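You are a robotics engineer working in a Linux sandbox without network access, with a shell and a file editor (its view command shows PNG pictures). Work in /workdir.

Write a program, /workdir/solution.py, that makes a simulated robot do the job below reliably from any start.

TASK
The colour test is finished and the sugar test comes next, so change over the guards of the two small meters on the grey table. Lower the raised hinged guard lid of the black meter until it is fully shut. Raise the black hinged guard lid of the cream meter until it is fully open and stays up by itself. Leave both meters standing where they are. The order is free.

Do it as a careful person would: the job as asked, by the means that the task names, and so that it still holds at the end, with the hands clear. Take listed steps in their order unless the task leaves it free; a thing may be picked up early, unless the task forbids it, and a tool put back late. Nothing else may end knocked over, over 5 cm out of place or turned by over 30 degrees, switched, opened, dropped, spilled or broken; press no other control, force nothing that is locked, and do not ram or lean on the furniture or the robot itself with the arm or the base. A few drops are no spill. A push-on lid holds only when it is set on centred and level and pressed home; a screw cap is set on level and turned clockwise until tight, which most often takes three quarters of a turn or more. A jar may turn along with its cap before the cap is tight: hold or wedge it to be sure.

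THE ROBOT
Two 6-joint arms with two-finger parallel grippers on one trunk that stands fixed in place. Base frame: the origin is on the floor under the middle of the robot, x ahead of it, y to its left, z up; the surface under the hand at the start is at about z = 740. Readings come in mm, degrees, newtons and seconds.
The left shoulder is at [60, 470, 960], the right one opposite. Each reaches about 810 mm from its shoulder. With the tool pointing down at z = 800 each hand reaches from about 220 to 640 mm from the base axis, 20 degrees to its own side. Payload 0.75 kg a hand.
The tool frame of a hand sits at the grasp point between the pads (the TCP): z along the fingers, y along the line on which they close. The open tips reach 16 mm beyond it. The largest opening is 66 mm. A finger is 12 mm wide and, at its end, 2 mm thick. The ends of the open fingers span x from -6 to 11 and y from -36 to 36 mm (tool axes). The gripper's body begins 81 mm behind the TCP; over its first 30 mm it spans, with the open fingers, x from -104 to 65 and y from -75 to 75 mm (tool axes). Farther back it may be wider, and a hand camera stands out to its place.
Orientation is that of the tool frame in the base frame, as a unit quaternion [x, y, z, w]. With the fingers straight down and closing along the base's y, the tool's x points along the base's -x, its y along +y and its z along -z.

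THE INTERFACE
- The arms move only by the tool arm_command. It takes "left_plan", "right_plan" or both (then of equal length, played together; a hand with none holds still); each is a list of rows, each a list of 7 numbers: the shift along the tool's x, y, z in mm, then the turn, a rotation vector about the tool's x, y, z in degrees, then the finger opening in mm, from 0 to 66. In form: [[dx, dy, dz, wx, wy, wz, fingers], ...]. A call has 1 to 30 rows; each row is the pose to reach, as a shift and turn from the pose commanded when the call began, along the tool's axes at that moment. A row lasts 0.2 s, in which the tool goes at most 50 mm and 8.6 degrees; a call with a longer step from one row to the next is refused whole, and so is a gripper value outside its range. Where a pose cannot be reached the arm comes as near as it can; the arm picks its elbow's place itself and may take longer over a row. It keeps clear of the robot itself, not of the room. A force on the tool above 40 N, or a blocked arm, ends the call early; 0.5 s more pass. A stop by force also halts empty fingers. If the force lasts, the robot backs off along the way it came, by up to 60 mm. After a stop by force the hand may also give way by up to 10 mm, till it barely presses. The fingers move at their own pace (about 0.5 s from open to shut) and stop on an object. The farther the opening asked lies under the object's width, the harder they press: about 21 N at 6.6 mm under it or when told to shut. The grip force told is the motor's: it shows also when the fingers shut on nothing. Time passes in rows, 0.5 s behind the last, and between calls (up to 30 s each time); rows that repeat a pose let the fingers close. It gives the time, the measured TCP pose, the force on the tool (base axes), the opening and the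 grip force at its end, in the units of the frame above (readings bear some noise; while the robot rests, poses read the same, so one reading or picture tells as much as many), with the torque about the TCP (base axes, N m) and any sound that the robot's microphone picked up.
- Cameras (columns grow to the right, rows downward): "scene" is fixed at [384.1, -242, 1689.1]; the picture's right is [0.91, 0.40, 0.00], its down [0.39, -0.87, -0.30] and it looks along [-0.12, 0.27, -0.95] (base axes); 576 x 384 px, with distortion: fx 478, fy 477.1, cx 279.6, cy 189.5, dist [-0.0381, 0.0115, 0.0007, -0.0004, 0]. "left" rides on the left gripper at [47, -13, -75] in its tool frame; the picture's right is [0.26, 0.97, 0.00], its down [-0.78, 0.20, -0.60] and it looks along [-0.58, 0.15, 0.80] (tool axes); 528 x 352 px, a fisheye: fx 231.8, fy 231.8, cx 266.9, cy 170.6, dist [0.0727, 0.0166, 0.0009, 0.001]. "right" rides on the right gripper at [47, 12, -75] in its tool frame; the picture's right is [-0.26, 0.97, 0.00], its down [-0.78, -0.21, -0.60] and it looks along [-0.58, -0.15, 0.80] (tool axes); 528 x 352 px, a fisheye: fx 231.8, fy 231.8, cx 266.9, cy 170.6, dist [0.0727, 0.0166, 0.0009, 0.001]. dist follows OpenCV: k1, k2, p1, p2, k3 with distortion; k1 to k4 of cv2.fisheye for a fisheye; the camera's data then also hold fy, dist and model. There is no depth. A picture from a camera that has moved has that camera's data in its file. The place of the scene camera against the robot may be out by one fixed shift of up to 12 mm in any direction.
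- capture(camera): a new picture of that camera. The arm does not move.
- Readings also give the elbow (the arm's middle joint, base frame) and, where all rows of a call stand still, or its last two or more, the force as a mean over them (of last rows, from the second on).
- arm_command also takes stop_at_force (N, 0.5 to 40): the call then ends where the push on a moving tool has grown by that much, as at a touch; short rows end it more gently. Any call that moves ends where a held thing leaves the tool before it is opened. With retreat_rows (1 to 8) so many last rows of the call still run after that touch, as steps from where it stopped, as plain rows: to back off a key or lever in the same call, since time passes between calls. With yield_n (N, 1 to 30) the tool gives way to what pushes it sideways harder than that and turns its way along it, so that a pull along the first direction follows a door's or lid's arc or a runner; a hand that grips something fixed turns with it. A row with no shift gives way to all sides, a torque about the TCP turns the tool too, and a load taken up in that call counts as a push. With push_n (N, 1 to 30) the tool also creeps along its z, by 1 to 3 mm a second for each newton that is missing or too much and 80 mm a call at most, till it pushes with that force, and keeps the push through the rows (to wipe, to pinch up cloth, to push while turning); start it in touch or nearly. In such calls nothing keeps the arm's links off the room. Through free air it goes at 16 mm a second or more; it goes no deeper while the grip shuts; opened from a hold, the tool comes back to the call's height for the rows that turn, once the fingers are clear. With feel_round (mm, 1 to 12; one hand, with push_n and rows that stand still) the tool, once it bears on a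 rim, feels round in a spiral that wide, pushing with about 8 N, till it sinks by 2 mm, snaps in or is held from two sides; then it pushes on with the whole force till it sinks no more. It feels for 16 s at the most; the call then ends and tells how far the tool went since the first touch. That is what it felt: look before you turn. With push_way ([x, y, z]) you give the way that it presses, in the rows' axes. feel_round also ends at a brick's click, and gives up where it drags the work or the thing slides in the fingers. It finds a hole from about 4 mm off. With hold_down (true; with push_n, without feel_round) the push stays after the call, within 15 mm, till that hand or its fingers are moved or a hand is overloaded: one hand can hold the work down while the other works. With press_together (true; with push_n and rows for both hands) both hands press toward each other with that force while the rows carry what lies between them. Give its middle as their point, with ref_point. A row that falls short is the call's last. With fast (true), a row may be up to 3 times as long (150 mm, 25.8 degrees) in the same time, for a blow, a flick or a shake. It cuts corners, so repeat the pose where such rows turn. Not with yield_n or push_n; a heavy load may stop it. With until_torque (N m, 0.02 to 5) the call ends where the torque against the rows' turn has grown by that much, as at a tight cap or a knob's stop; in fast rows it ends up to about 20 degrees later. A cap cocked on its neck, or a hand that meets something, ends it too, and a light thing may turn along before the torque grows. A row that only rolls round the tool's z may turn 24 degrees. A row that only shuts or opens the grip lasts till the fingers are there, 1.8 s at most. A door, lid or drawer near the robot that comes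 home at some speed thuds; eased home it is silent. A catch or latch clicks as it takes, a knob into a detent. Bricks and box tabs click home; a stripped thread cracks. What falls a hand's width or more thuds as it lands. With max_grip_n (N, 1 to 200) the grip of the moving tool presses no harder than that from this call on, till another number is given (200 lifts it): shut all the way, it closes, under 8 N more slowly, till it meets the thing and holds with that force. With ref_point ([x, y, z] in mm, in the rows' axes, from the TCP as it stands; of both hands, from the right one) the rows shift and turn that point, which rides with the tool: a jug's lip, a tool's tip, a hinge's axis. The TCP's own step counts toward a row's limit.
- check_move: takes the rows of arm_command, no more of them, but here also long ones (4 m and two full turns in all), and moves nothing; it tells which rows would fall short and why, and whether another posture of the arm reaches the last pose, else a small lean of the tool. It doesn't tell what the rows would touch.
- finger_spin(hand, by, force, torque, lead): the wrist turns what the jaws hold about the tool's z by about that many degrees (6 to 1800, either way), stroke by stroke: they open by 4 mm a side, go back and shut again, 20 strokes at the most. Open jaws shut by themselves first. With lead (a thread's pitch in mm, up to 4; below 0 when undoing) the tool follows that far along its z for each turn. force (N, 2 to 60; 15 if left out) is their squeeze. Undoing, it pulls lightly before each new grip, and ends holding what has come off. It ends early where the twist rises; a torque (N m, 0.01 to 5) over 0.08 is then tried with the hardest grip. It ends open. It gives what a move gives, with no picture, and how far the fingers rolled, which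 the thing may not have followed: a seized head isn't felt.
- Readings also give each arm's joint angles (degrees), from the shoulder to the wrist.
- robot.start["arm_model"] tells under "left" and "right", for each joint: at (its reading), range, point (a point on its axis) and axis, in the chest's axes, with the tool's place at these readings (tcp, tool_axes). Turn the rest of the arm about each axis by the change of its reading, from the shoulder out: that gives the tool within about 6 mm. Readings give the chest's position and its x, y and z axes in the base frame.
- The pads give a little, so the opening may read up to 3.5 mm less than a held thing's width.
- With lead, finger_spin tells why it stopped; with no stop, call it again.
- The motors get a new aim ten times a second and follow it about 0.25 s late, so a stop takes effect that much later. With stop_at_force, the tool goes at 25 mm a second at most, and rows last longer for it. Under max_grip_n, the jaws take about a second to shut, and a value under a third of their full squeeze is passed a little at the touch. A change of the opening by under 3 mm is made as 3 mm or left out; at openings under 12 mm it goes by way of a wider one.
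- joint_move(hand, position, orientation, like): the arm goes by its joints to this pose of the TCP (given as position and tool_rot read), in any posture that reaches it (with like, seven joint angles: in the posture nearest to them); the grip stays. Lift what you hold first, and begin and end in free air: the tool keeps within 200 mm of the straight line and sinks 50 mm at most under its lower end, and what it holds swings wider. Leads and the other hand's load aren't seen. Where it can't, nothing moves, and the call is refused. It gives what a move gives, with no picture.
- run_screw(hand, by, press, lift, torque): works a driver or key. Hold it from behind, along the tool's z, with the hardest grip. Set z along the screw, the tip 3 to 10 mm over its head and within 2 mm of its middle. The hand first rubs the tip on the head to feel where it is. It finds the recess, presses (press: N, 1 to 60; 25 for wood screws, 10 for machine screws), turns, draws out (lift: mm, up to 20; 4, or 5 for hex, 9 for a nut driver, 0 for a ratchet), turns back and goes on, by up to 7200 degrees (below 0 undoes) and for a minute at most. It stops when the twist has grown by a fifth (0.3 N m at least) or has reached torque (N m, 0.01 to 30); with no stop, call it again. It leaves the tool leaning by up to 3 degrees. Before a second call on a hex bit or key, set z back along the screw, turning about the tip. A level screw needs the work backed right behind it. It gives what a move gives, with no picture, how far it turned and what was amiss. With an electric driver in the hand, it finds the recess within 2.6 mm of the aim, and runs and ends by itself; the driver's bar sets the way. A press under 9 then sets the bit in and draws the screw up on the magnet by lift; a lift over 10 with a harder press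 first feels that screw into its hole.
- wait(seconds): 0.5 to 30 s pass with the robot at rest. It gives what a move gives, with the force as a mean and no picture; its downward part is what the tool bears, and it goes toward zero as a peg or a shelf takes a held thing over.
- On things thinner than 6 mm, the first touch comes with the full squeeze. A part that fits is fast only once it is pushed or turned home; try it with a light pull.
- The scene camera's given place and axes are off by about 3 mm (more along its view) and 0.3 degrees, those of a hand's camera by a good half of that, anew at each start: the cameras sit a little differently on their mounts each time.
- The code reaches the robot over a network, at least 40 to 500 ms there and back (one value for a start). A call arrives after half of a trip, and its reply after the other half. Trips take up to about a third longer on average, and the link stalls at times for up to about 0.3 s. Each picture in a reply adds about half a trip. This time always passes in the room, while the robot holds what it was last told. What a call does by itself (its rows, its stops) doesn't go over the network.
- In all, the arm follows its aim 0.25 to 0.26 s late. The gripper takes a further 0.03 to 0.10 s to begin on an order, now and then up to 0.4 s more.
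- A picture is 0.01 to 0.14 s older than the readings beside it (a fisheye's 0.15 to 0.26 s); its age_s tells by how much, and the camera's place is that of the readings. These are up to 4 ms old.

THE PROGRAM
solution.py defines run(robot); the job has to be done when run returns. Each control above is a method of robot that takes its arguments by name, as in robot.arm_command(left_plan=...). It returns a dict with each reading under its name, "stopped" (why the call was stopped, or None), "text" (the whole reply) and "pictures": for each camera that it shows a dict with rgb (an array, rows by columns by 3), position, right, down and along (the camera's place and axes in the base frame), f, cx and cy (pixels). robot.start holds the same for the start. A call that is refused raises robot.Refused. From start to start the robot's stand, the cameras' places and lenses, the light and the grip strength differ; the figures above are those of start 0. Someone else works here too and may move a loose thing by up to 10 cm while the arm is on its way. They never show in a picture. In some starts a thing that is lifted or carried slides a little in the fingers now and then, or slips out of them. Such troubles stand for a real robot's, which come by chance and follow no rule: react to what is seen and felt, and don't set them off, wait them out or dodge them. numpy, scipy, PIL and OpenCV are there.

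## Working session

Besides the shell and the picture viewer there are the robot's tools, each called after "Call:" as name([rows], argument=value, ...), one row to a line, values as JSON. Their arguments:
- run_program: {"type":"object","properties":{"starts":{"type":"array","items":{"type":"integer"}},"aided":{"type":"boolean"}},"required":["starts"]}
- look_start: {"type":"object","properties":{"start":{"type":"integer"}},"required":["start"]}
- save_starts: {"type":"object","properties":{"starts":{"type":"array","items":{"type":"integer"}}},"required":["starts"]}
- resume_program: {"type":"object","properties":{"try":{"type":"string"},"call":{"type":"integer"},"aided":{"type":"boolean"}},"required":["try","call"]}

Start 0 reads:
t: 0.0
left_position: [333.6, 119.0, 1029.9]
left_tool_rot: [0.0, 1.0, 0.004, -0.004]
left_force: [-0.4, -0.3, -0.8]
left_ft_torque: [-0.04, -0.06, 0.02]
left_gripper_width: 66.0
left_finger_force: 0.0
left_joint angles: [52.1, 17.6, 0.0, 72.2, 0.0, 91.0, 52.0]
left_elbow: [150.9, 354.0, 1228.0]
right_position: [312.3, -166.4, 1093.6]
right_tool_rot: [-0.001, 1.0, -0.004, -0.003]
right_force: [0.6, -0.1, 0.2]
right_ft_torque: [0.06, -0.01, 0.02]
right_gripper_width: 66.0
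right_finger_force: 0.1
right_joint angles: [50.3, 7.9, 0.0, 73.7, 0.0, 99.1, 50.1]
right_elbow: [123.8, -392.9, 1249.1]
chest position: [-0.1, -0.1, 960.1]
chest axes: [[1.0, 0.0, 0.0], [0.0, 1.0, 0.0], [0.0, 0.0, 1.0]]
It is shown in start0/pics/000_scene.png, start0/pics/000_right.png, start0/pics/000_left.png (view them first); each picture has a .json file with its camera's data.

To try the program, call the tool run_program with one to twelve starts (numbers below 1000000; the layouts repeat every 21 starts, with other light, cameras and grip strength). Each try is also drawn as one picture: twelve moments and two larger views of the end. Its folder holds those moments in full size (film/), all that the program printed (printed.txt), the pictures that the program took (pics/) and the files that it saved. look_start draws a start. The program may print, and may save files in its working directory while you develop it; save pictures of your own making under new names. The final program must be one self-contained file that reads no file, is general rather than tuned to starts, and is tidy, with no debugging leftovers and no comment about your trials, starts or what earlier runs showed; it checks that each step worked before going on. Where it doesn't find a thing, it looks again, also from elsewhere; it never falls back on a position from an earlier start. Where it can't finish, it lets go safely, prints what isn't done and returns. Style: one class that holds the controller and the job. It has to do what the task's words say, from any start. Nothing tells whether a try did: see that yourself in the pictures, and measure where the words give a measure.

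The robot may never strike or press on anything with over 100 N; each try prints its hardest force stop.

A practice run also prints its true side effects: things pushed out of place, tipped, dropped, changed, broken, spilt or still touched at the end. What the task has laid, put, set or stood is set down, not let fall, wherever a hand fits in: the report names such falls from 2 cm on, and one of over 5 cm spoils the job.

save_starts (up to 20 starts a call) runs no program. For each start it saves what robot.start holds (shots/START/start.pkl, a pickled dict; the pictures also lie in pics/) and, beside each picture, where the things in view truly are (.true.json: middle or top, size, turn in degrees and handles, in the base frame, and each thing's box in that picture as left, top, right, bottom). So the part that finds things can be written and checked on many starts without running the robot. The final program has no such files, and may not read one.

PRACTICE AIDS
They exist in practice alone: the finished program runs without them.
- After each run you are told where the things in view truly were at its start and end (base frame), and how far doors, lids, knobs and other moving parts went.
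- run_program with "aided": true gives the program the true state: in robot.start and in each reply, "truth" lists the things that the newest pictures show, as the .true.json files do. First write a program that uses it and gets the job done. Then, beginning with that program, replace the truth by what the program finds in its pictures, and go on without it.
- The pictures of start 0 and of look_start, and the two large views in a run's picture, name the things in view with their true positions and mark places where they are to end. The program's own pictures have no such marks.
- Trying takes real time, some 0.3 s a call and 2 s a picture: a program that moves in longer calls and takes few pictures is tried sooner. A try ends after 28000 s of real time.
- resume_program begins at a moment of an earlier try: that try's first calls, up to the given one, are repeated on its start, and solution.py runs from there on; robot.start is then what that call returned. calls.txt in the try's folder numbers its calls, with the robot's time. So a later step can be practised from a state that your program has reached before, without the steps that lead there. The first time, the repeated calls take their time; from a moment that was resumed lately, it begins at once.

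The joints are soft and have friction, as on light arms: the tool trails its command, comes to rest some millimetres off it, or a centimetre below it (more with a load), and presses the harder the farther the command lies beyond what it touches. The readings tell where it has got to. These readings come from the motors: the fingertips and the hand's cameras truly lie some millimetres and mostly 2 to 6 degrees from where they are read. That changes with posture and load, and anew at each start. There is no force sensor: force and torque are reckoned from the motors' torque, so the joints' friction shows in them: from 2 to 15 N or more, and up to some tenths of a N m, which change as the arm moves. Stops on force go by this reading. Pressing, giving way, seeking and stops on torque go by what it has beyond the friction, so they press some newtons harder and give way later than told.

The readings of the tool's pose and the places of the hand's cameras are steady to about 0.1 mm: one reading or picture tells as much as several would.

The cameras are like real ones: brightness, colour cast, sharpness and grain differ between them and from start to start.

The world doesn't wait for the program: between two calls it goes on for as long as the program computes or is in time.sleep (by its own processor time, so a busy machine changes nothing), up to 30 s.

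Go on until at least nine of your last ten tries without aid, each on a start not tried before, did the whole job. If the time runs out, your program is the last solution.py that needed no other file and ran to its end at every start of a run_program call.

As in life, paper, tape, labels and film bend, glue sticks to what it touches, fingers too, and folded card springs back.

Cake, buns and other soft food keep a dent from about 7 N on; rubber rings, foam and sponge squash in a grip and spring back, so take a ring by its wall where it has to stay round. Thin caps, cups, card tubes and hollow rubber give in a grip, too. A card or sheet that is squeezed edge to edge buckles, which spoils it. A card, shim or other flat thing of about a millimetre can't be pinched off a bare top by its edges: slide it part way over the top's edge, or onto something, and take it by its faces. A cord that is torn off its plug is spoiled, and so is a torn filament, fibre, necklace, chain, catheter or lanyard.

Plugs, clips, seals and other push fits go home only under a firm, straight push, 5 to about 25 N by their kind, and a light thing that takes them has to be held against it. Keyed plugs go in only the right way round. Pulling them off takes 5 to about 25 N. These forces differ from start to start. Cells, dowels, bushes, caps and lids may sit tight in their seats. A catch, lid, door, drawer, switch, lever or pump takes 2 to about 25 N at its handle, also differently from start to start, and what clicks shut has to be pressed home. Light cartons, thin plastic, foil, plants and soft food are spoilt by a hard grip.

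```bash
cd /workdir && ls -laR . | head -50 && cat start0/pics/*.json
```

```text
.:
total 16
drwxr-xr-x  4 agent agent 4096 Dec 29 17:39 .
drwxr-xr-x 22 root  root  4096 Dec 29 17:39 ..
drwxr-xr-x  2 agent agent 4096 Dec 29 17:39 pics
drwxr-xr-x  3 agent agent 4096 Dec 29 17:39 start0

./pics:
total 8
drwxr-xr-x 2 agent agent 4096 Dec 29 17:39 .
drwxr-xr-x 4 agent agent 4096 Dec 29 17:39 ..

./start0:
total 12
drwxr-xr-x 3 agent agent 4096 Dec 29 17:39 .
drwxr-xr-x 4 agent agent 4096 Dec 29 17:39 ..
drwxr-xr-x 2 agent agent 4096 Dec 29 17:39 pics

./start0/pics:
total 860
drwxr-xr-x 2 agent agent   4096 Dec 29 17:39 .
drwxr-xr-x 3 agent agent   4096 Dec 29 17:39 ..
-rw-r--r-- 1 agent agent    269 Jan  1  1970 000_left.json
-rw-r--r-- 1 agent agent 272611 Jan  1  1970 000_left.png
-rw-r--r-- 1 agent agent    270 Jan  1  1970 000_right.json
-rw-r--r-- 1 agent agent 292662 Jan  1  1970 000_right.png
-rw-r--r-- 1 agent agent    275 Jan  1  1970 000_scene.json
-rw-r--r-- 1 agent agent 290110 Jan  1  1970 000_scene.png
{"position": [287.2, 106.1, 1105.0], "right": [-0.2546, 0.967, 0.0113], "down": [0.7804, 0.1986, 0.5929], "along": [0.5711, 0.1598, -0.8051], "f": 231.8, "cx": 266.9, "cy": 170.6, "fy": 231.8, "dist": [0.0727, 0.0166, 0.0009, 0.001], "model": "fisheye", "age_s": 0.229}{"position": [265.3, -154.1, 1169.7], "right": [0.2549, 0.967, -0.0103], "down": [0.78, -0.1992, 0.5933], "along": [0.5716, -0.1593, -0.8049], "f": 231.8, "cx": 266.9, "cy": 170.6, "fy": 231.8, "dist": [0.0727, 0.0166, 0.0009, 0.001], "model": "fisheye", "age_s": 0.208}{"position": [384.1, -242.0, 1689.1], "right": [0.9149, 0.4036, 0.0], "down": [0.3852, -0.8733, -0.2983], "along": [-0.1204, 0.2729, -0.9545], "f": 478.0, "cx": 279.6, "cy": 189.5, "fy": 477.1, "dist": [-0.0381, 0.0115, 0.0007, -0.0004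, 0], "model": "radial", "age_s": 0.034}
```

View /workdir/start0/pics/000_scene.png

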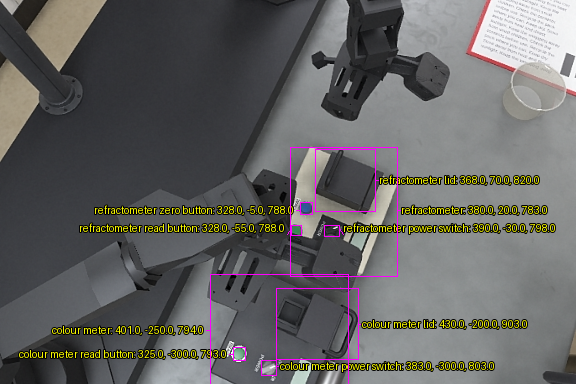

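View /workdir/start0/pics/000_right.png

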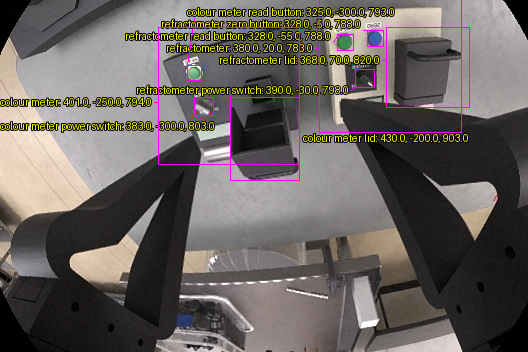

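View /workdir/start0/pics/000_left.png

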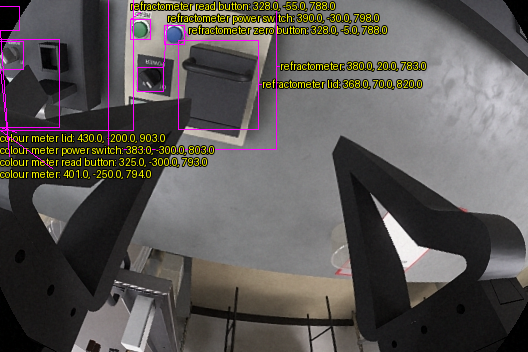

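Call:
save_starts(starts=[0,1,2,3,4,5,6,7,8,9,10,11,12,13,14,15,16,17,18,19])

```text
shots/0: start.pkl, pics/000_scene.true.json, pics/000_right.true.json, pics/000_left.true.json
shots/1: start.pkl, pics/000_scene.true.json, pics/000_right.true.json, pics/000_left.true.json
shots/2: start.pkl, pics/000_scene.true.json, pics/000_right.true.json, pics/000_left.true.json
shots/3: start.pkl, pics/000_scene.true.json, pics/000_right.true.json, pics/000_left.true.json
shots/4: start.pkl, pics/000_scene.true.json, pics/000_right.true.json, pics/000_left.true.json
shots/5: start.pkl, pics/000_scene.true.json, pics/000_right.true.json, pics/000_left.true.json
shots/6: start.pkl, pics/000_scene.true.json, pics/000_right.true.json, pics/000_left.true.json
shots/7: start.pkl, pics/000_scene.true.json, pics/000_right.true.json, pics/000_left.true.json
shots/8: start.pkl, pics/000_scene.true.json, pics/000_right.true.json, pics/000_left.true.json
shots/9: start.pkl, pics/000_scene.true.json, pics/000_right.true.json, pics/000_left.true.json
shots/10: start.pkl, pics/000_scene.true.json, pics/000_right.true.json, pics/000_left.true.json
shots/11: start.pkl, pics/000_scene.true.json, pics/000_right.true.json, pics/000_left.true.json
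shots/12: start.pkl, pics/000_scene.true.json, pics/000_right.true.json, pics/000_left.true.json
shots/13: start.pkl, pics/000_scene.true.json, pics/000_right.true.json, pics/000_left.true.json
shots/14: start.pkl, pics/000_scene.true.json, pics/000_right.true.json, pics/000_left.true.json
shots/15: start.pkl, pics/000_scene.true.json, pics/000_right.true.json, pics/000_left.true.json
shots/16: start.pkl, pics/000_scene.true.json, pics/000_right.true.json, pics/000_left.true.json
shots/17: start.pkl, pics/000_scene.true.json, pics/000_right.true.json, pics/000_left.true.json
shots/18: start.pkl, pics/000_scene.true.json, pics/000_right.true.json, pics/000_left.true.json
shots/19: start.pkl, pics/000_scene.true.json, pics/000_right.true.json, pics/000_left.true.json
```

```bash
cd /workdir && nproc && free -g && python3 -c "import numpy, scipy, cv2, PIL; print(numpy.__version__, scipy.__version__, cv2.__version__, PIL.__version__)"; python3 --version; pip list 2>/dev/null | head -50
```

```text
2
               total        used        free      shared  buff/cache   available
Mem:               3           0           3           0           0           3
Swap:              0           0           0
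2.3.5 1.16.1 4.12.0 12.3.0
Python 3.13.15
```

Call:
save_starts(starts=[20,21,22,23,24,25,26,27,28,29,30,31,32,33,34,35,36,37,38,39])

```text
shots/20: start.pkl, pics/000_scene.true.json, pics/000_right.true.json, pics/000_left.true.json
shots/21: start.pkl, pics/000_scene.true.json, pics/000_right.true.json, pics/000_left.true.json
shots/22: start.pkl, pics/000_scene.true.json, pics/000_right.true.json, pics/000_left.true.json
shots/23: start.pkl, pics/000_scene.true.json, pics/000_right.true.json, pics/000_left.true.json
shots/24: start.pkl, pics/000_scene.true.json, pics/000_right.true.json, pics/000_left.true.json
shots/25: start.pkl, pics/000_scene.true.json, pics/000_right.true.json, pics/000_left.true.json
shots/26: start.pkl, pics/000_scene.true.json, pics/000_right.true.json, pics/000_left.true.json
shots/27: start.pkl, pics/000_scene.true.json, pics/000_right.true.json, pics/000_left.true.json
shots/28: start.pkl, pics/000_scene.true.json, pics/000_right.true.json, pics/000_left.true.json
shots/29: start.pkl, pics/000_scene.true.json, pics/000_right.true.json, pics/000_left.true.json
shots/30: start.pkl, pics/000_scene.true.json, pics/000_right.true.json, pics/000_left.true.json
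shots/31: start.pkl, pics/000_scene.true.json, pics/000_right.true.json, pics/000_left.true.json
shots/32: start.pkl, pics/000_scene.true.json, pics/000_right.true.json, pics/000_left.true.json
shots/33: start.pkl, pics/000_scene.true.json, pics/000_right.true.json, pics/000_left.true.json
shots/34: start.pkl, pics/000_scene.true.json, pics/000_right.true.json, pics/000_left.true.json
shots/35: start.pkl, pics/000_scene.true.json, pics/000_right.true.json, pics/000_left.true.json
shots/36: start.pkl, pics/000_scene.true.json, pics/000_right.true.json, pics/000_left.true.json
shots/37: start.pkl, pics/000_scene.true.json, pics/000_right.true.json, pics/000_left.true.json
shots/38: start.pkl, pics/000_scene.true.json, pics/000_right.true.json, pics/000_left.true.json
shots/39: start.pkl, pics/000_scene.true.json, pics/000_right.true.json, pics/000_left.true.json
```

```bash
cd /workdir && ls -R shots/0; cat shots/0/pics/000_scene.true.json; echo; python3 -c "
import pickle
s=pickle.load(open('shots/0/start.pkl','rb'))
for k,v in s.items():
    if k=='pictures':
        for c,p in v.items(): print(c,{a:(b if a!='rgb' else b.shape) for a,b in p.items()})
    else: print(k,':',v)
"
```

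```text
shots/0:
pics
start.pkl

shots/0/pics:
000_left.json
000_left.png
000_left.true.json
000_right.json
000_right.png
000_right.true.json
000_scene.json
000_scene.png
000_scene.true.json
{"time_s": 0.0, "things": [{"name": "colour meter lid", "centre": [430.0, -200.0, 903.0], "handles": [[479.0, -200.0, 896.0]], "moves": "turns", "axis": [0.0, 1.0, 0.0], "pivot": [421.0, -200.0, 850.0], "now": 115.0, "shut_open": [0.0, 115.0], "box": [276, 288, 358, 359]}, {"name": "refractometer lid", "centre": [368.0, 70.0, 820.0], "handles": [[350.0, 70.0, 861.0]], "moves": "turns", "axis": [0.0, 1.0, 0.0], "pivot": [426.0, 70.0, 827.0], "now": -0.0, "shut_open": [0.0, 110.0], "box": [315, 149, 375, 211]}, {"name": "refractometer zero button", "centre": [328.0, -5.0, 788.0], "handles": [[328.0, -5.0, 793.0]], "moves": "slides", "axis": [0.0, 0.0, -1.0], "now": -0.0, "shut_open": [0.0, 4.0], "box": [300, 202, 312, 214]}, {"name": "refractometer power switch", "centre": [390.0, -30.0, 798.0], "handles": [[390.0, -30.0, 803.0]], "moves": "turns", "axis": [0.0, 0.0, -1.0], "pivot": [390.0, -30.0, 785.0], "now": 0.0, "shut_open": [0.0, 90.0], "box": [324, 225, 339, 236]}, {"name": "refractometer", "centre": [380.0, 20.0, 783.0], "size": [200.0, 190.0, 85.0], "yaw": -90.0, "tilt": 0, "foot_top_z": [740.0, 825.0], "box": [290, 147, 397, 276]}, {"name": "refractometer read button", "centre": [328.0, -55.0, 788.0], "handles": [[328.0, -55.0, 793.0]], "moves": "slides", "axis": [0.0, 0.0, -1.0], "now": -0.0, "shut_open": [0.0, 4.0], "box": [291, 225, 301, 235]}, {"name": "colour meter power switch", "centre": [383.0, -300.0, 803.0], "handles": [[383.0, -300.0, 808.0]], "moves": "turns", "axis": [0.0, 0.0, -1.0], "pivot": [383.0, -300.0, 790.0], "now": 0.0, "shut_open": [0.0, 90.0], "box": [261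, 360, 276, 375]}, {"name": "colour meter read button", "centre": [325.0, -300.0, 793.0], "handles": [[325.0, -300.0, 798.0]], "moves": "slides", "axis": [0.0, 0.0, -1.0], "now": -0.0, "shut_open": [0.0, 4.0], "box": [233, 347, 245, 360]}, {"name": "colour meter", "centre": [401.0, -250.0, 794.0], "size": [200.0, 222.0, 108.0], "yaw": -90.0, "tilt": 0, "foot_top_z": [740.0, 848.0], "box": [210, 274, 348, 390]}]}
stopped : None
text : t: 0.0
left_position: [333.6, 119.0, 1029.9]
left_tool_rot: [0.0, 1.0, 0.004, -0.004]
left_force: [-0.4, -0.3, -0.8]
left_ft_torque: [-0.04, -0.06, 0.02]
left_gripper_width: 66.0
left_finger_force: 0.0
left_joint angles: [52.1, 17.6, 0.0, 72.2, 0.0, 91.0, 52.0]
left_elbow: [150.9, 354.0, 1228.0]
right_position: [312.3, -166.4, 1093.6]
right_tool_rot: [-0.001, 1.0, -0.004, -0.003]
right_force: [0.6, -0.1, 0.2]
right_ft_torque: [0.06, -0.01, 0.02]
right_gripper_width: 66.0
right_finger_force: 0.1
right_joint angles: [50.3, 7.9, 0.0, 73.7, 0.0, 99.1, 50.1]
right_elbow: [123.8, -392.9, 1249.1]
chest position: [-0.1, -0.1, 960.1]
chest axes: [[1.0, 0.0, 0.0], [0.0, 1.0, 0.0], [0.0, 0.0, 1.0]]
t : 0.0
left_position : [333.6, 119.0, 1029.9]
left_tool_rot : [0.0, 1.0, 0.004, -0.004]
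left_force : [-0.4, -0.3, -0.8]
left_ft_torque : [-0.04, -0.06, 0.02]
left_gripper_width : 66.0
left_finger_force : 0.0
left_joint angles : [52.1, 17.6, 0.0, 72.2, 0.0, 91.0, 52.0]
left_elbow : [150.9, 354.0, 1228.0]
right_position : [312.3, -166.4, 1093.6]
right_tool_rot : [-0.001, 1.0, -0.004, -0.003]
right_force : [0.6, -0.1, 0.2]
right_ft_torque : [0.06, -0.01, 0.02]
right_gripper_width : 66.0
right_finger_force : 0.1
right_joint angles : [50.3, 7.9, 0.0, 73.7, 0.0, 99.1, 50.1]
right_elbow : [123.8, -392.9, 1249.1]
chest position : [-0.1, -0.1, 960.1]
chest axes : [[1.0, 0.0, 0.0], [0.0, 1.0, 0.0], [0.0, 0.0, 1.0]]
scene {'position': array([ 384.1, -242. , 1689.1]), 'right': array([0.9149, 0.4036, 0.    ]), 'down': array([ 0.3852, -0.8733, -0.2983]), 'along': array([-0.1204,  0.2729, -0.9545]), 'f': 478.0, 'cx': 279.6, 'cy': 189.5, 'fy': 477.1, 'dist': array([-0.0381,  0.0115,  0.0007, -0.0004,  0.    ]), 'model': 'radial', 'age_s': 0.034, 'rgb': (384, 576, 3)}
right {'position': array([ 265.3, -154.1, 1169.7]), 'right': array([ 0.2549,  0.967 , -0.0103]), 'down': array([ 0.78  , -0.1992,  0.5933]), 'along': array([ 0.5716, -0.1593, -0.8049]), 'f': 231.8, 'cx': 266.9, 'cy': 170.6, 'fy': 231.8, 'dist': array([0.0727, 0.0166, 0.0009, 0.001 ]), 'model': 'fisheye', 'age_s': 0.208, 'rgb': (352, 528, 3)}
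left {'position': array([ 287.2,  106.1, 1105. ]), 'right': array([-0.2546,  0.967 ,  0.0113]), 'down': array([0.7804, 0.1986, 0.5929]), 'along': array([ 0.5711,  0.1598, -0.8051]), 'f': 231.8, 'cx': 266.9, 'cy': 170.6, 'fy': 231.8, 'dist': array([0.0727, 0.0166, 0.0009, 0.001 ]), 'model': 'fisheye', 'age_s': 0.229, 'rgb': (352, 528, 3)}
arm_model : {'left': {'at': [52.06, 17.56, 0.0, 72.19, 0.01, 90.95, 51.99], 'range': [[-175.0, 175.0], [-104.0, 70.0], [0.0, 0.0], [2.0, 178.0], [-175.0, 175.0], [-105.0, 126.0], [-175.0, 175.0]], 'point': [[60.0, 470.0, -48.0], [60.0, 470.0, 0.0], [60.0, 470.0, 0.0], [150.6, 353.9, 268.1], [273.5, 196.1, 269.0], [335.0, 117.3, 269.4], [334.2, 118.3, 164.7]], 'axis': [[0.0, 0.0, -1.0], [0.7886, 0.6149, 0.0], [0.0, 0.0, 0.0], [0.7886, 0.6149, 0.0], [-0.6149, 0.7886, -0.0045], [0.7886, 0.6149, -0.0001], [0.0075, -0.0094, 0.9999]], 'slides': [False, False, False, False, False, False, False], 'tcp': [333.6, 119.2, 69.7], 'tool_axes': [[-1.0, 0.0003, 0.0067], [0.0004, 1.0, 0.0094], [-0.0067, 0.0094, -0.9999]]}, 'right': {'at': [50.26, 7.85, 0.0, 73.67, -0.03, 99.12, 50.09], 'range': [[-175.0, 175.0], [-104.0, 70.0], [0.0, 0.0], [2.0, 178.0], [-175.0, 175.0], [-105.0, 126.0], [-175.0, 175.0]], 'point': [[60.0, -470.0, -48.1], [60.0, -470.0, 0.0], [60.0, -470.0, 0.0], [123.9, -393.1, 289.1], [250.4, -241.0, 318.6], [313.6, -164.9, 333.3], [312.9, -165.9, 228.6]], 'axis': [[0.0, 0.0, 1.0], [-0.769, 0.6393, 0.0], [0.0, 0.0, 0.0], [-0.769, 0.6393, 0.0], [0.6323, 0.7606, 0.1475], [-0.7689, 0.6393, -0.0005], [-0.0067, -0.0089, -0.9999]], 'slides': [False, False, False, False, False, False, False], 'tcp': [312.3, -166.7, 133.6], 'tool_axes': [[-1.0, -0.002, 0.0059], [-0.0021, 1.0, -0.0089], [-0.0059, -0.0089, -0.9999]]}}
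```

```bash
cd /workdir && mkdir -p dev && cat > dev/summ.py <<'E'
import json,pickle,sys,glob
import numpy as np
for s in range(40):
    T={}
    for c in ['scene','left','right']:
        for t in json.load(open(f'shots/{s}/pics/000_{c}.true.json'))['things']:
            T[t['name']]=t
    st=pickle.load(open(f'shots/{s}/start.pkl','rb'))
    print('---',s,'L',st['left_position'],'R',st['right_position'],'chest',st['chest position'],'cam',st['pictures']['scene']['position'], st['pictures']['scene']['f'])
    for n in sorted(T):
        t=T[n]
        if 'lid' in n: print('   ',n,t['centre'],'h',t['handles'],'ax',t['axis'],'piv',t['pivot'],t['now'],t['shut_open'])
        elif 'size' in t: print('   ',n,t['centre'],t['size'],t['yaw'],t['foot_top_z'])
E
python3 dev/summ.py | head -130
```

```text
--- 0 L [333.6, 119.0, 1029.9] R [312.3, -166.4, 1093.6] chest [-0.1, -0.1, 960.1] cam [ 384.1 -242.  1689.1] 478.0
    colour meter [401.0, -250.0, 794.0] [200.0, 222.0, 108.0] -90.0 [740.0, 848.0]
    colour meter lid [430.0, -200.0, 903.0] h [[479.0, -200.0, 896.0]] ax [0.0, 1.0, 0.0] piv [421.0, -200.0, 850.0] 115.0 [0.0, 115.0]
    refractometer [380.0, 20.0, 783.0] [200.0, 190.0, 85.0] -90.0 [740.0, 825.0]
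    refractometer lid [368.0, 70.0, 820.0] h [[350.0, 70.0, 861.0]] ax [0.0, 1.0, 0.0] piv [426.0, 70.0, 827.0] -0.0 [0.0, 110.0]
--- 1 L [329.1, 130.8, 1029.3] R [314.1, -163.5, 1108.7] chest [0.0, -0.0, 960.0] cam [ 564.7   84.3 1667.9] 448.8
    colour meter [451.0, -200.0, 794.0] [200.0, 222.0, 108.0] -90.0 [740.0, 848.0]
    colour meter lid [480.0, -150.0, 903.0] h [[529.0, -150.0, 896.0]] ax [0.0, 1.0, 0.0] piv [471.0, -150.0, 850.0] 115.0 [0.0, 115.0]
    refractometer [430.0, 70.0, 783.0] [200.0, 190.0, 85.0] -90.0 [740.0, 825.0]
    refractometer lid [418.0, 120.0, 820.0] h [[400.0, 120.0, 861.0]] ax [0.0, 1.0, 0.0] piv [476.0, 120.0, 827.0] -0.0 [0.0, 110.0]
--- 2 L [271.1, 103.5, 1099.4] R [304.9, -180.8, 1073.7] chest [-0.0, 0.1, 960.0] cam [ 328.1 -106.7 1706.4] 498.4
    colour meter [401.0, -200.0, 794.0] [200.0, 222.0, 108.0] -90.0 [740.0, 848.0]
    colour meter lid [430.0, -150.0, 903.0] h [[479.0, -150.0, 896.0]] ax [0.0, 1.0, 0.0] piv [421.0, -150.0, 850.0] 115.0 [0.0, 115.0]
    refractometer [380.0, 70.0, 783.0] [200.0, 190.0, 85.0] -90.0 [740.0, 825.0]
    refractometer lid [368.0, 120.0, 820.0] h [[350.0, 120.0, 861.0]] ax [0.0, 1.0, 0.0] piv [426.0, 120.0, 827.0] -0.0 [0.0, 110.0]
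--- 3 L [341.9, 94.4, 1029.1] R [418.4, -273.9, 1029.9] chest [-0.1, 0.1, 959.9] cam [ 543.1 -135.7 1666. ] 446.7
    colour meter [401.0, -250.0, 794.0] [200.0, 222.0, 108.0] -90.0 [740.0, 848.0]
    colour meter lid [430.0, -200.0, 903.0] h [[479.0, -200.0, 896.0]] ax [0.0, 1.0, 0.0] piv [421.0, -200.0, 850.0] 115.0 [0.0, 115.0]
    refractometer [380.0, 20.0, 783.0] [200.0, 190.0, 85.0] -90.0 [740.0, 825.0]
    refractometer lid [368.0, 70.0, 820.0] h [[350.0, 70.0, 861.0]] ax [0.0, 1.0, 0.0] piv [426.0, 70.0, 827.0] -0.0 [0.0, 110.0]
--- 4 L [331.3, 125.7, 1049.7] R [363.8, -206.7, 1029.9] chest [0.1, -0.0, 960.1] cam [ 615.6   10.7 1662.1] 486.5
    colour meter [451.0, -200.0, 794.0] [200.0, 222.0, 108.0] -90.0 [740.0, 848.0]
    colour meter lid [480.0, -150.0, 903.0] h [[529.0, -150.0, 896.0]] ax [0.0, 1.0, 0.0] piv [471.0, -150.0, 850.0] 115.0 [0.0, 115.0]
    refractometer [430.0, 70.0, 783.0] [200.0, 190.0, 85.0] -90.0 [740.0, 825.0]
    refractometer lid [418.0, 120.0, 820.0] h [[400.0, 120.0, 861.0]] ax [0.0, 1.0, 0.0] piv [476.0, 120.0, 827.0] -0.0 [0.0, 110.0]
--- 5 L [279.0, 79.3, 1082.0] R [306.1, -179.1, 1123.2] chest [-0.0, 0.1, 959.9] cam [ 543.   306.  1976.7] 504.8
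    colour meter [401.0, -200.0, 794.0] [200.0, 222.0, 108.0] -90.0 [740.0, 848.0]
    colour meter lid [430.0, -150.0, 903.0] h [[479.0, -150.0, 896.0]] ax [0.0, 1.0, 0.0] piv [421.0, -150.0, 850.0] 115.0 [0.0, 115.0]
    refractometer [380.0, 70.0, 783.0] [200.0, 190.0, 85.0] -90.0 [740.0, 825.0]
    refractometer lid [368.0, 120.0, 820.0] h [[350.0, 120.0, 861.0]] ax [0.0, 1.0, 0.0] piv [426.0, 120.0, 827.0] -0.0 [0.0, 110.0]
--- 6 L [338.2, 106.2, 1029.7] R [396.4, -293.5, 1057.2] chest [-0.1, -0.0, 960.1] cam [ 508.5 -201.1 1676.2] 437.6
    colour meter [401.0, -250.0, 794.0] [200.0, 222.0, 108.0] -90.0 [740.0, 848.0]
    colour meter lid [430.0, -200.0, 903.0] h [[479.0, -200.0, 896.0]] ax [0.0, 1.0, 0.0] piv [421.0, -200.0, 850.0] 115.0 [0.0, 115.0]
    refractometer [380.0, 20.0, 783.0] [200.0, 190.0, 85.0] -90.0 [740.0, 825.0]
    refractometer lid [368.0, 70.0, 820.0] h [[350.0, 70.0, 861.0]] ax [0.0, 1.0, 0.0] piv [426.0, 70.0, 827.0] -0.0 [0.0, 110.0]
--- 7 L [338.2, 106.3, 1028.8] R [319.1, -727.5, 1075.6] chest [-0.0, 0.0, 959.9] cam [ 788.8 -345.2 2186.1] 504.8
    colour meter [451.0, -200.0, 794.0] [200.0, 222.0, 108.0] -90.0 [740.0, 848.0]
    colour meter lid [480.0, -150.0, 903.0] h [[529.0, -150.0, 896.0]] ax [0.0, 1.0, 0.0] piv [471.0, -150.0, 850.0] 115.0 [0.0, 115.0]
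    refractometer [430.0, 70.0, 783.0] [200.0, 190.0, 85.0] -90.0 [740.0, 825.0]
    refractometer lid [418.0, 120.0, 820.0] h [[400.0, 120.0, 861.0]] ax [0.0, 1.0, 0.0] piv [476.0, 120.0, 827.0] -0.0 [0.0, 110.0]
--- 8 L [321.0, 150.2, 1029.3] R [314.2, -163.5, 1110.5] chest [0.0, 0.2, 960.1] cam [ 572.8  -62.1 1654. ] 469.5
    colour meter [401.0, -200.0, 794.0] [200.0, 222.0, 108.0] -90.0 [740.0, 848.0]
    colour meter lid [430.0, -150.0, 903.0] h [[479.0, -150.0, 896.0]] ax [0.0, 1.0, 0.0] piv [421.0, -150.0, 850.0] 115.0 [0.0, 115.0]
    refractometer [380.0, 70.0, 783.0] [200.0, 190.0, 85.0] -90.0 [740.0, 825.0]
    refractometer lid [368.0, 120.0, 820.0] h [[350.0, 120.0, 861.0]] ax [0.0, 1.0, 0.0] piv [426.0, 120.0, 827.0] -0.0 [0.0, 110.0]
--- 9 L [340.7, 97.8, 1029.2] R [265.2, -117.8, 1097.4] chest [-0.1, 0.0, 959.9] cam [ 422.  -199.1 1683.9] 504.8
    colour meter [451.0, -200.0, 794.0] [200.0, 222.0, 108.0] -90.0 [740.0, 848.0]
    colour meter lid [480.0, -150.0, 903.0] h [[529.0, -150.0, 896.0]] ax [0.0, 1.0, 0.0] piv [471.0, -150.0, 850.0] 115.0 [0.0, 115.0]
    refractometer [430.0, 70.0, 783.0] [200.0, 190.0, 85.0] -90.0 [740.0, 825.0]
    refractometer lid [418.0, 120.0, 820.0] h [[400.0, 120.0, 861.0]] ax [0.0, 1.0, 0.0] piv [476.0, 120.0, 827.0] -0.0 [0.0, 110.0]
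--- 10 L [277.4, 86.1, 1061.8] R [269.3, -108.4, 1067.1] chest [-0.1, -0.1, 959.8] cam [ 367.8 -208.2 2042.7] 504.8
    colour meter [401.0, -200.0, 794.0] [200.0, 222.0, 108.0] -90.0 [740.0, 848.0]
    colour meter lid [430.0, -150.0, 903.0] h [[479.0, -150.0, 896.0]] ax [0.0, 1.0, 0.0] piv [421.0, -150.0, 850.0] 115.0 [0.0, 115.0]
    refractometer [380.0, 70.0, 783.0] [200.0, 190.0, 85.0] -90.0 [740.0, 825.0]
    refractometer lid [368.0, 120.0, 820.0] h [[350.0, 120.0, 861.0]] ax [0.0, 1.0, 0.0] piv [426.0, 120.0, 827.0] -0.0 [0.0, 110.0]
--- 11 L [340.4, 97.6, 1028.9] R [318.1, -725.3, 1016.1] chest [0.1, 0.1, 959.9] cam [ 659.  -374.3 1852.5] 423.4
    colour meter [451.0, -200.0, 794.0] [200.0, 222.0, 108.0] -90.0 [740.0, 848.0]
    colour meter lid [480.0, -150.0, 903.0] h [[529.0, -150.0, 896.0]] ax [0.0, 1.0, 0.0] piv [471.0, -150.0, 850.0] 115.0 [0.0, 115.0]
    refractometer [430.0, 70.0, 783.0] [200.0, 190.0, 85.0] -90.0 [740.0, 825.0]
    refractometer lid [418.0, 120.0, 820.0] h [[400.0, 120.0, 861.0]] ax [0.0, 1.0, 0.0] piv [476.0, 120.0, 827.0] -0.0 [0.0, 110.0]
--- 12 L [329.4, 130.6, 1029.4] R [311.6, -168.3, 1066.2] chest [-0.0, -0.1, 960.1] cam [ 545.6  -41.4 1661.6] 476.7
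    colour meter [401.0, -200.0, 794.0] [200.0, 222.0, 108.0] -90.0 [740.0, 848.0]
    colour meter lid [430.0, -150.0, 903.0] h [[479.0, -150.0, 896.0]] ax [0.0, 1.0, 0.0] piv [421.0, -150.0, 850.0] 115.0 [0.0, 115.0]
    refractometer [380.0, 70.0, 783.0] [200.0, 190.0, 85.0] -90.0 [740.0, 825.0]
    refractometer lid [368.0, 120.0, 820.0] h [[350.0, 120.0, 861.0]] ax [0.0, 1.0, 0.0] piv [426.0, 120.0, 827.0] -0.0 [0.0, 110.0]
--- 13 L [320.5, 151.2, 1029.4] R [367.9, -198.6, 1030.3] chest [0.1, 0.1, 960.0] cam [ 566.8  -40.6 1675.2] 476.0
    colour meter [451.0, -200.0, 794.0] [200.0, 222.0, 108.0] -90.0 [740.0, 848.0]
    colour meter lid [480.0, -150.0, 903.0] h [[529.0, -150.0, 896.0]] ax [0.0, 1.0, 0.0] piv [471.0, -150.0, 850.0] 115.0 [0.0, 115.0]
    refractometer [430.0, 70.0, 783.0] [200.0, 190.0, 85.0] -90.0 [740.0, 825.0]
    refractometer lid [418.0, 120.0, 820.0] h [[400.0, 120.0, 861.0]] ax [0.0, 1.0, 0.0] piv [476.0, 120.0, 827.0] -0.0 [0.0, 110.0]
--- 14 L [262.1, 125.1, 1094.1] R [318.8, -153.7, 1053.0] chest [0.1, 0.1, 959.9] cam [ 389.3  -67.4 1704.9] 406.3
    colour meter [401.0, -200.0, 794.0] [200.0, 222.0, 108.0] -90.0 [740.0, 848.0]
    colour meter lid [430.0, -150.0, 903.0] h [[479.0, -150.0, 896.0]] ax [0.0, 1.0, 0.0] piv [421.0, -150.0, 850.0] 115.0 [0.0, 115.0]
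    refractometer [380.0, 70.0, 783.0] [200.0, 190.0, 85.0] -90.0 [740.0, 825.0]
    refractometer lid [368.0, 120.0, 820.0] h [[350.0, 120.0, 861.0]] ax [0.0, 1.0, 0.0] piv [426.0, 120.0, 827.0] -0.0 [0.0, 110.0]
--- 15 L [320.2, 152.2, 1030.2] R [331.7, -124.0, 1029.3] chest [0.0, 0.0, 960.1] cam [ 333.8 -399.3 1991.3] 504.8
    colour meter [401.0, -200.0, 794.0] [200.0, 222.0, 108.0] -90.0 [740.0, 848.0]
    colour meter lid [430.0, -150.0, 903.0] h [[479.0, -150.0, 896.0]] ax [0.0, 1.0, 0.0] piv [421.0, -150.0, 850.0] 115.0 [0.0, 115.0]
    refractometer [380.0, 70.0, 783.0] [200.0, 190.0, 85.0] -90.0 [740.0, 825.0]
    refractometer lid [368.0, 120.0, 820.0] h [[350.0, 120.0, 861.0]] ax [0.0, 1.0, 0.0] piv [426.0, 120.0, 827.0] -0.0 [0.0, 110.0]
--- 16 L [320.0, 152.2, 1029.8] R [327.7, -133.5, 1029.2] chest [-0.1, -0.1, 959.9] cam [ 353.9    4.4 1718.4] 417.8
    colour meter [401.0, -200.0, 794.0] [200.0, 222.0, 108.0] -90.0 [740.0, 848.0]
    colour meter lid [430.0, -150.0, 903.0] h [[479.0, -150.0, 896.0]] ax [0.0, 1.0, 0.0] piv [421.0, -150.0, 850.0] 115.0 [0.0, 115.0]
    refractometer [380.0, 70.0, 783.0] [200.0, 190.0, 85.0] -90.0 [740.0, 825.0]
    refractometer lid [368.0, 120.0, 820.0] h [[350.0, 120.0, 861.0]] ax [0.0, 1.0, 0.0] piv [426.0, 120.0, 827.0] -0.0 [0.0, 110.0]
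--- 17 L [339.9, 100.2, 1028.5] R [321.7, -149.0, 1029.9] chest [0.1, 0.2, 960.0] cam [ 425.6  176.5 1672.8] 472.9
    colour meter [401.0, -200.0, 794.0] [200.0, 222.0, 108.0] -90.0 [740.0, 848.0]
    colour meter lid [430.0, -150.0, 903.0] h [[479.0, -150.0, 896.0]] ax [0.0, 1.0, 0.0] piv [421.0, -150.0, 850.0] 115.0 [0.0, 115.0]
    refractometer [380.0, 70.0, 783.0] [200.0, 190.0, 85.0] -90.0 [740.0, 825.0]
    refractometer lid [368.0, 120.0, 820.0] h [[350.0, 120.0, 861.0]] ax [0.0, 1.0, 0.0] piv [426.0, 120.0, 827.0] -0.0 [0.0, 110.0]
--- 18 L [279.5, 77.4, 1070.0] R [319.5, -152.8, 1029.9] chest [-0.0, -0.0, 960.1] cam [ 439.3   68.6 2049.8] 504.8
    colour meter [401.0, -200.0, 794.0] [200.0, 222.0, 108.0] -90.0 [740.0, 848.0]
    colour meter lid [430.0, -150.0, 903.0] h [[479.0, -150.0, 896.0]] ax [0.0, 1.0, 0.0] piv [421.0, -150.0, 850.0] 115.0 [0.0, 115.0]
    refractometer [380.0, 70.0, 783.0] [200.0, 190.0, 85.0] -90.0 [740.0, 825.0]
    refractometer lid [368.0, 120.0, 820.0] h [[350.0, 120.0, 861.0]] ax [0.0, 1.0, 0.0] piv [426.0, 120.0, 827.0] -0.0 [0.0, 110.0]
--- 19 L [319.0, 153.9, 1029.9] R [316.8, -157.9, 1029.6] chest [0.0, -0.1, 959.9] cam [ 457.    78.9 1696.6] 442.4
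    colour meter [401.0, -200.0, 794.0] [200.0, 222.0, 108.0] -90.0 [740.0, 848.0]
    colour meter lid [430.0, -150.0, 903.0] h [[479.0, -150.0, 896.0]] ax [0.0, 1.0, 0.0] piv [421.0, -150.0, 850.0] 115.0 [0.0, 115.0]
    refractometer [380.0, 70.0, 783.0] [200.0, 190.0, 85.0] -90.0 [740.0, 825.0]
    refractometer lid [368.0, 120.0, 820.0] h [[350.0, 120.0, 861.0]] ax [0.0, 1.0, 0.0] piv [426.0, 120.0, 827.0] -0.0 [0.0, 110.0]
--- 20 L [321.0, 150.6, 1030.2] R [312.1, -167.2, 1116.1] chest [0.1, -0.1, 959.9] cam [ 437.6   18.1 1700.6] 447.1
    colour meter [401.0, -200.0, 794.0] [200.0, 222.0, 108.0] -90.0 [740.0, 848.0]
    colour meter lid [430.0, -150.0, 903.0] h [[479.0, -150.0, 896.0]] ax [0.0, 1.0, 0.0] piv [421.0, -150.0, 850.0] 115.0 [0.0, 115.0]
    refractometer [380.0, 70.0, 783.0] [200.0, 190.0, 85.0] -90.0 [740.0, 825.0]
    refractometer lid [368.0, 120.0, 820.0] h [[350.0, 120.0, 861.0]] ax [0.0, 1.0, 0.0] piv [426.0, 120.0, 827.0] -0.0 [0.0, 110.0]
--- 21 L [276.5, 88.3, 1084.1] R [352.0, -226.0, 1063.7] chest [0.0, -0.0, 960.1] cam [ 439.3  -20.2 1697.4] 455.9
    colour meter [401.0, -250.0, 794.0] [200.0, 222.0, 108.0] -90.0 [740.0, 848.0]
    colour meter lid [430.0, -200.0, 903.0] h [[479.0, -200.0, 896.0]] ax [0.0, 1.0, 0.0] piv [421.0, -200.0, 850.0] 115.0 [0.0, 115.0]
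    refractometer [380.0, 20.0, 783.0] [200.0, 190.0, 85.0] -90.0 [740.0, 825.0]
    refractometer lid [368.0, 70.0, 820.0] h [[350.0, 70.0, 861.0]] ax [0.0, 1.0, 0.0] piv [426.0, 70.0, 827.0] -0.0 [0.0, 110.0]
--- 22 L [275.3, 90.3, 1069.4] R [318.1, -725.8, 1020.4] chest [-0.1, -0.0, 960.1] cam [ 543.4 -138.6 1880. ] 504.8
    colour meter lid [480.0, -150.0, 903.0] h [[529.0, -150.0, 896.0]] ax [0.0, 1.0, 0.0] piv [471.0, -150.0, 850.0] 115.0 [0.0, 115.0]
    refractometer [430.0, 70.0, 783.0] [200.0, 190.0, 85.0] -90.0 [740.0, 825.0]
    refractometer lid [418.0, 120.0, 820.0] h [[400.0, 120.0, 861.0]] ax [0.0, 1.0, 0.0] piv [476.0, 120.0, 827.0] -0.0 [0.0, 110.0]
--- 23 L [320.1, 151.3, 1030.1] R [359.5, -214.3, 1067.1] chest [-0.0, -0.0, 960.1] cam [ 364.    55.6 1706.2] 430.7
    colour meter [401.0, -200.0, 794.0] [200.0, 222.0, 108.0] -90.0 [740.0, 848.0]
    colour meter lid [430.0, -150.0, 903.0] h [[479.0, -150.0, 896.0]] ax [0.0, 1.0, 0.0] piv [421.0, -150.0, 850.0] 115.0 [0.0, 115.0]
    refractometer [380.0, 70.0, 783.0] [200.0, 190.0, 85.0] -90.0 [740.0, 825.0]
    refractometer lid [368.0, 120.0, 820.0] h [[350.0, 120.0, 861.0]] ax [0.0, 1.0, 0.0] piv [426.0, 120.0, 827.0] -0.0 [0.0, 110.0]
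--- 24 L [340.7, 98.3, 1029.2] R [353.5, -224.2, 1056.8] chest [-0.1, 0.0, 960.0] cam [ 697.6 -133.  1982.4] 504.8
    colour meter [401.0, -250.0, 794.0] [200.0, 222.0, 108.0] -90.0 [740.0, 848.0]
    colour meter lid [430.0, -200.0, 903.0] h [[479.0, -200.0, 896.0]] ax [0.0, 1.0, 0.0] piv [421.0, -200.0, 850.0] 115.0 [0.0, 115.0]
    refractometer [380.0, 20.0, 783.0] [200.0, 190.0, 85.0] -90.0 [740.0, 825.0]
    refractometer lid [368.0, 70.0, 820.0] h [[350.0, 70.0, 861.0]] ax [0.0, 1.0, 0.0] piv [426.0, 70.0, 827.0] -0.0 [0.0, 110.0]
--- 25 L [264.1, 120.3, 1083.6] R [270.1, -105.5, 1078.4] chest [-0.0, -0.1, 960.1] cam [ 424.  -232.5 1673.5] 504.8
    colour meter [451.0, -200.0, 794.0] [200.0, 222.0, 108.0] -90.0 [740.0, 848.0]
    colour meter lid [480.0, -150.0, 903.0] h [[529.0, -150.0, 896.0]] ax [0.0, 1.0, 0.0] piv [471.0, -150.0, 850.0] 115.0 [0.0, 115.0]
    refractometer [430.0, 70.0, 783.0] [200.0, 190.0, 85.0] -90.0 [740.0, 825.0]
    refractometer lid [418.0, 120.0, 820.0] h [[400.0, 120.0, 861.0]] ax [0.0, 1.0, 0.0] piv [476.0, 120.0, 827.0] -0.0 [0.0, 110.0]
--- 26 L [272.7, 99.1, 1095.7] R [263.4, -121.7, 1085.3] chest [0.2, -0.1, 960.0] cam [ 458.7  145.2 1676.4] 477.5
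```

```bash
cd /workdir && cat > dev/mont.py <<'E'
import sys,cv2,numpy as np,pickle
def load(s): return pickle.load(open(f'shots/{s}/start.pkl','rb'))
cam=sys.argv[1]; a,b=int(sys.argv[2]),int(sys.argv[3])
ims=[]
for s in range(a,b):
    im=load(s)['pictures'][cam]['rgb'][:,:,::-1].copy()
    cv2.putText(im,str(s),(5,20),0,0.7,(0,255,255),2); ims.append(im)
while len(ims)%3: ims.append(ims[0]*0)
h=max(i.shape[0] for i in ims);w=max(i.shape[1] for i in ims)
ims=[cv2.copyMakeBorder(i,0,h-i.shape[0],0,w-i.shape[1],0) for i in ims]
cv2.imwrite(sys.argv[4],np.vstack([np.hstack(ims[i:i+3]) for i in range(0,len(ims),3)]))
E
python3 dev/mont.py scene 0 12 dev/m1.png; python3 dev/mont.py scene 12 24 dev/m2.png
```

```text
(no output)
```

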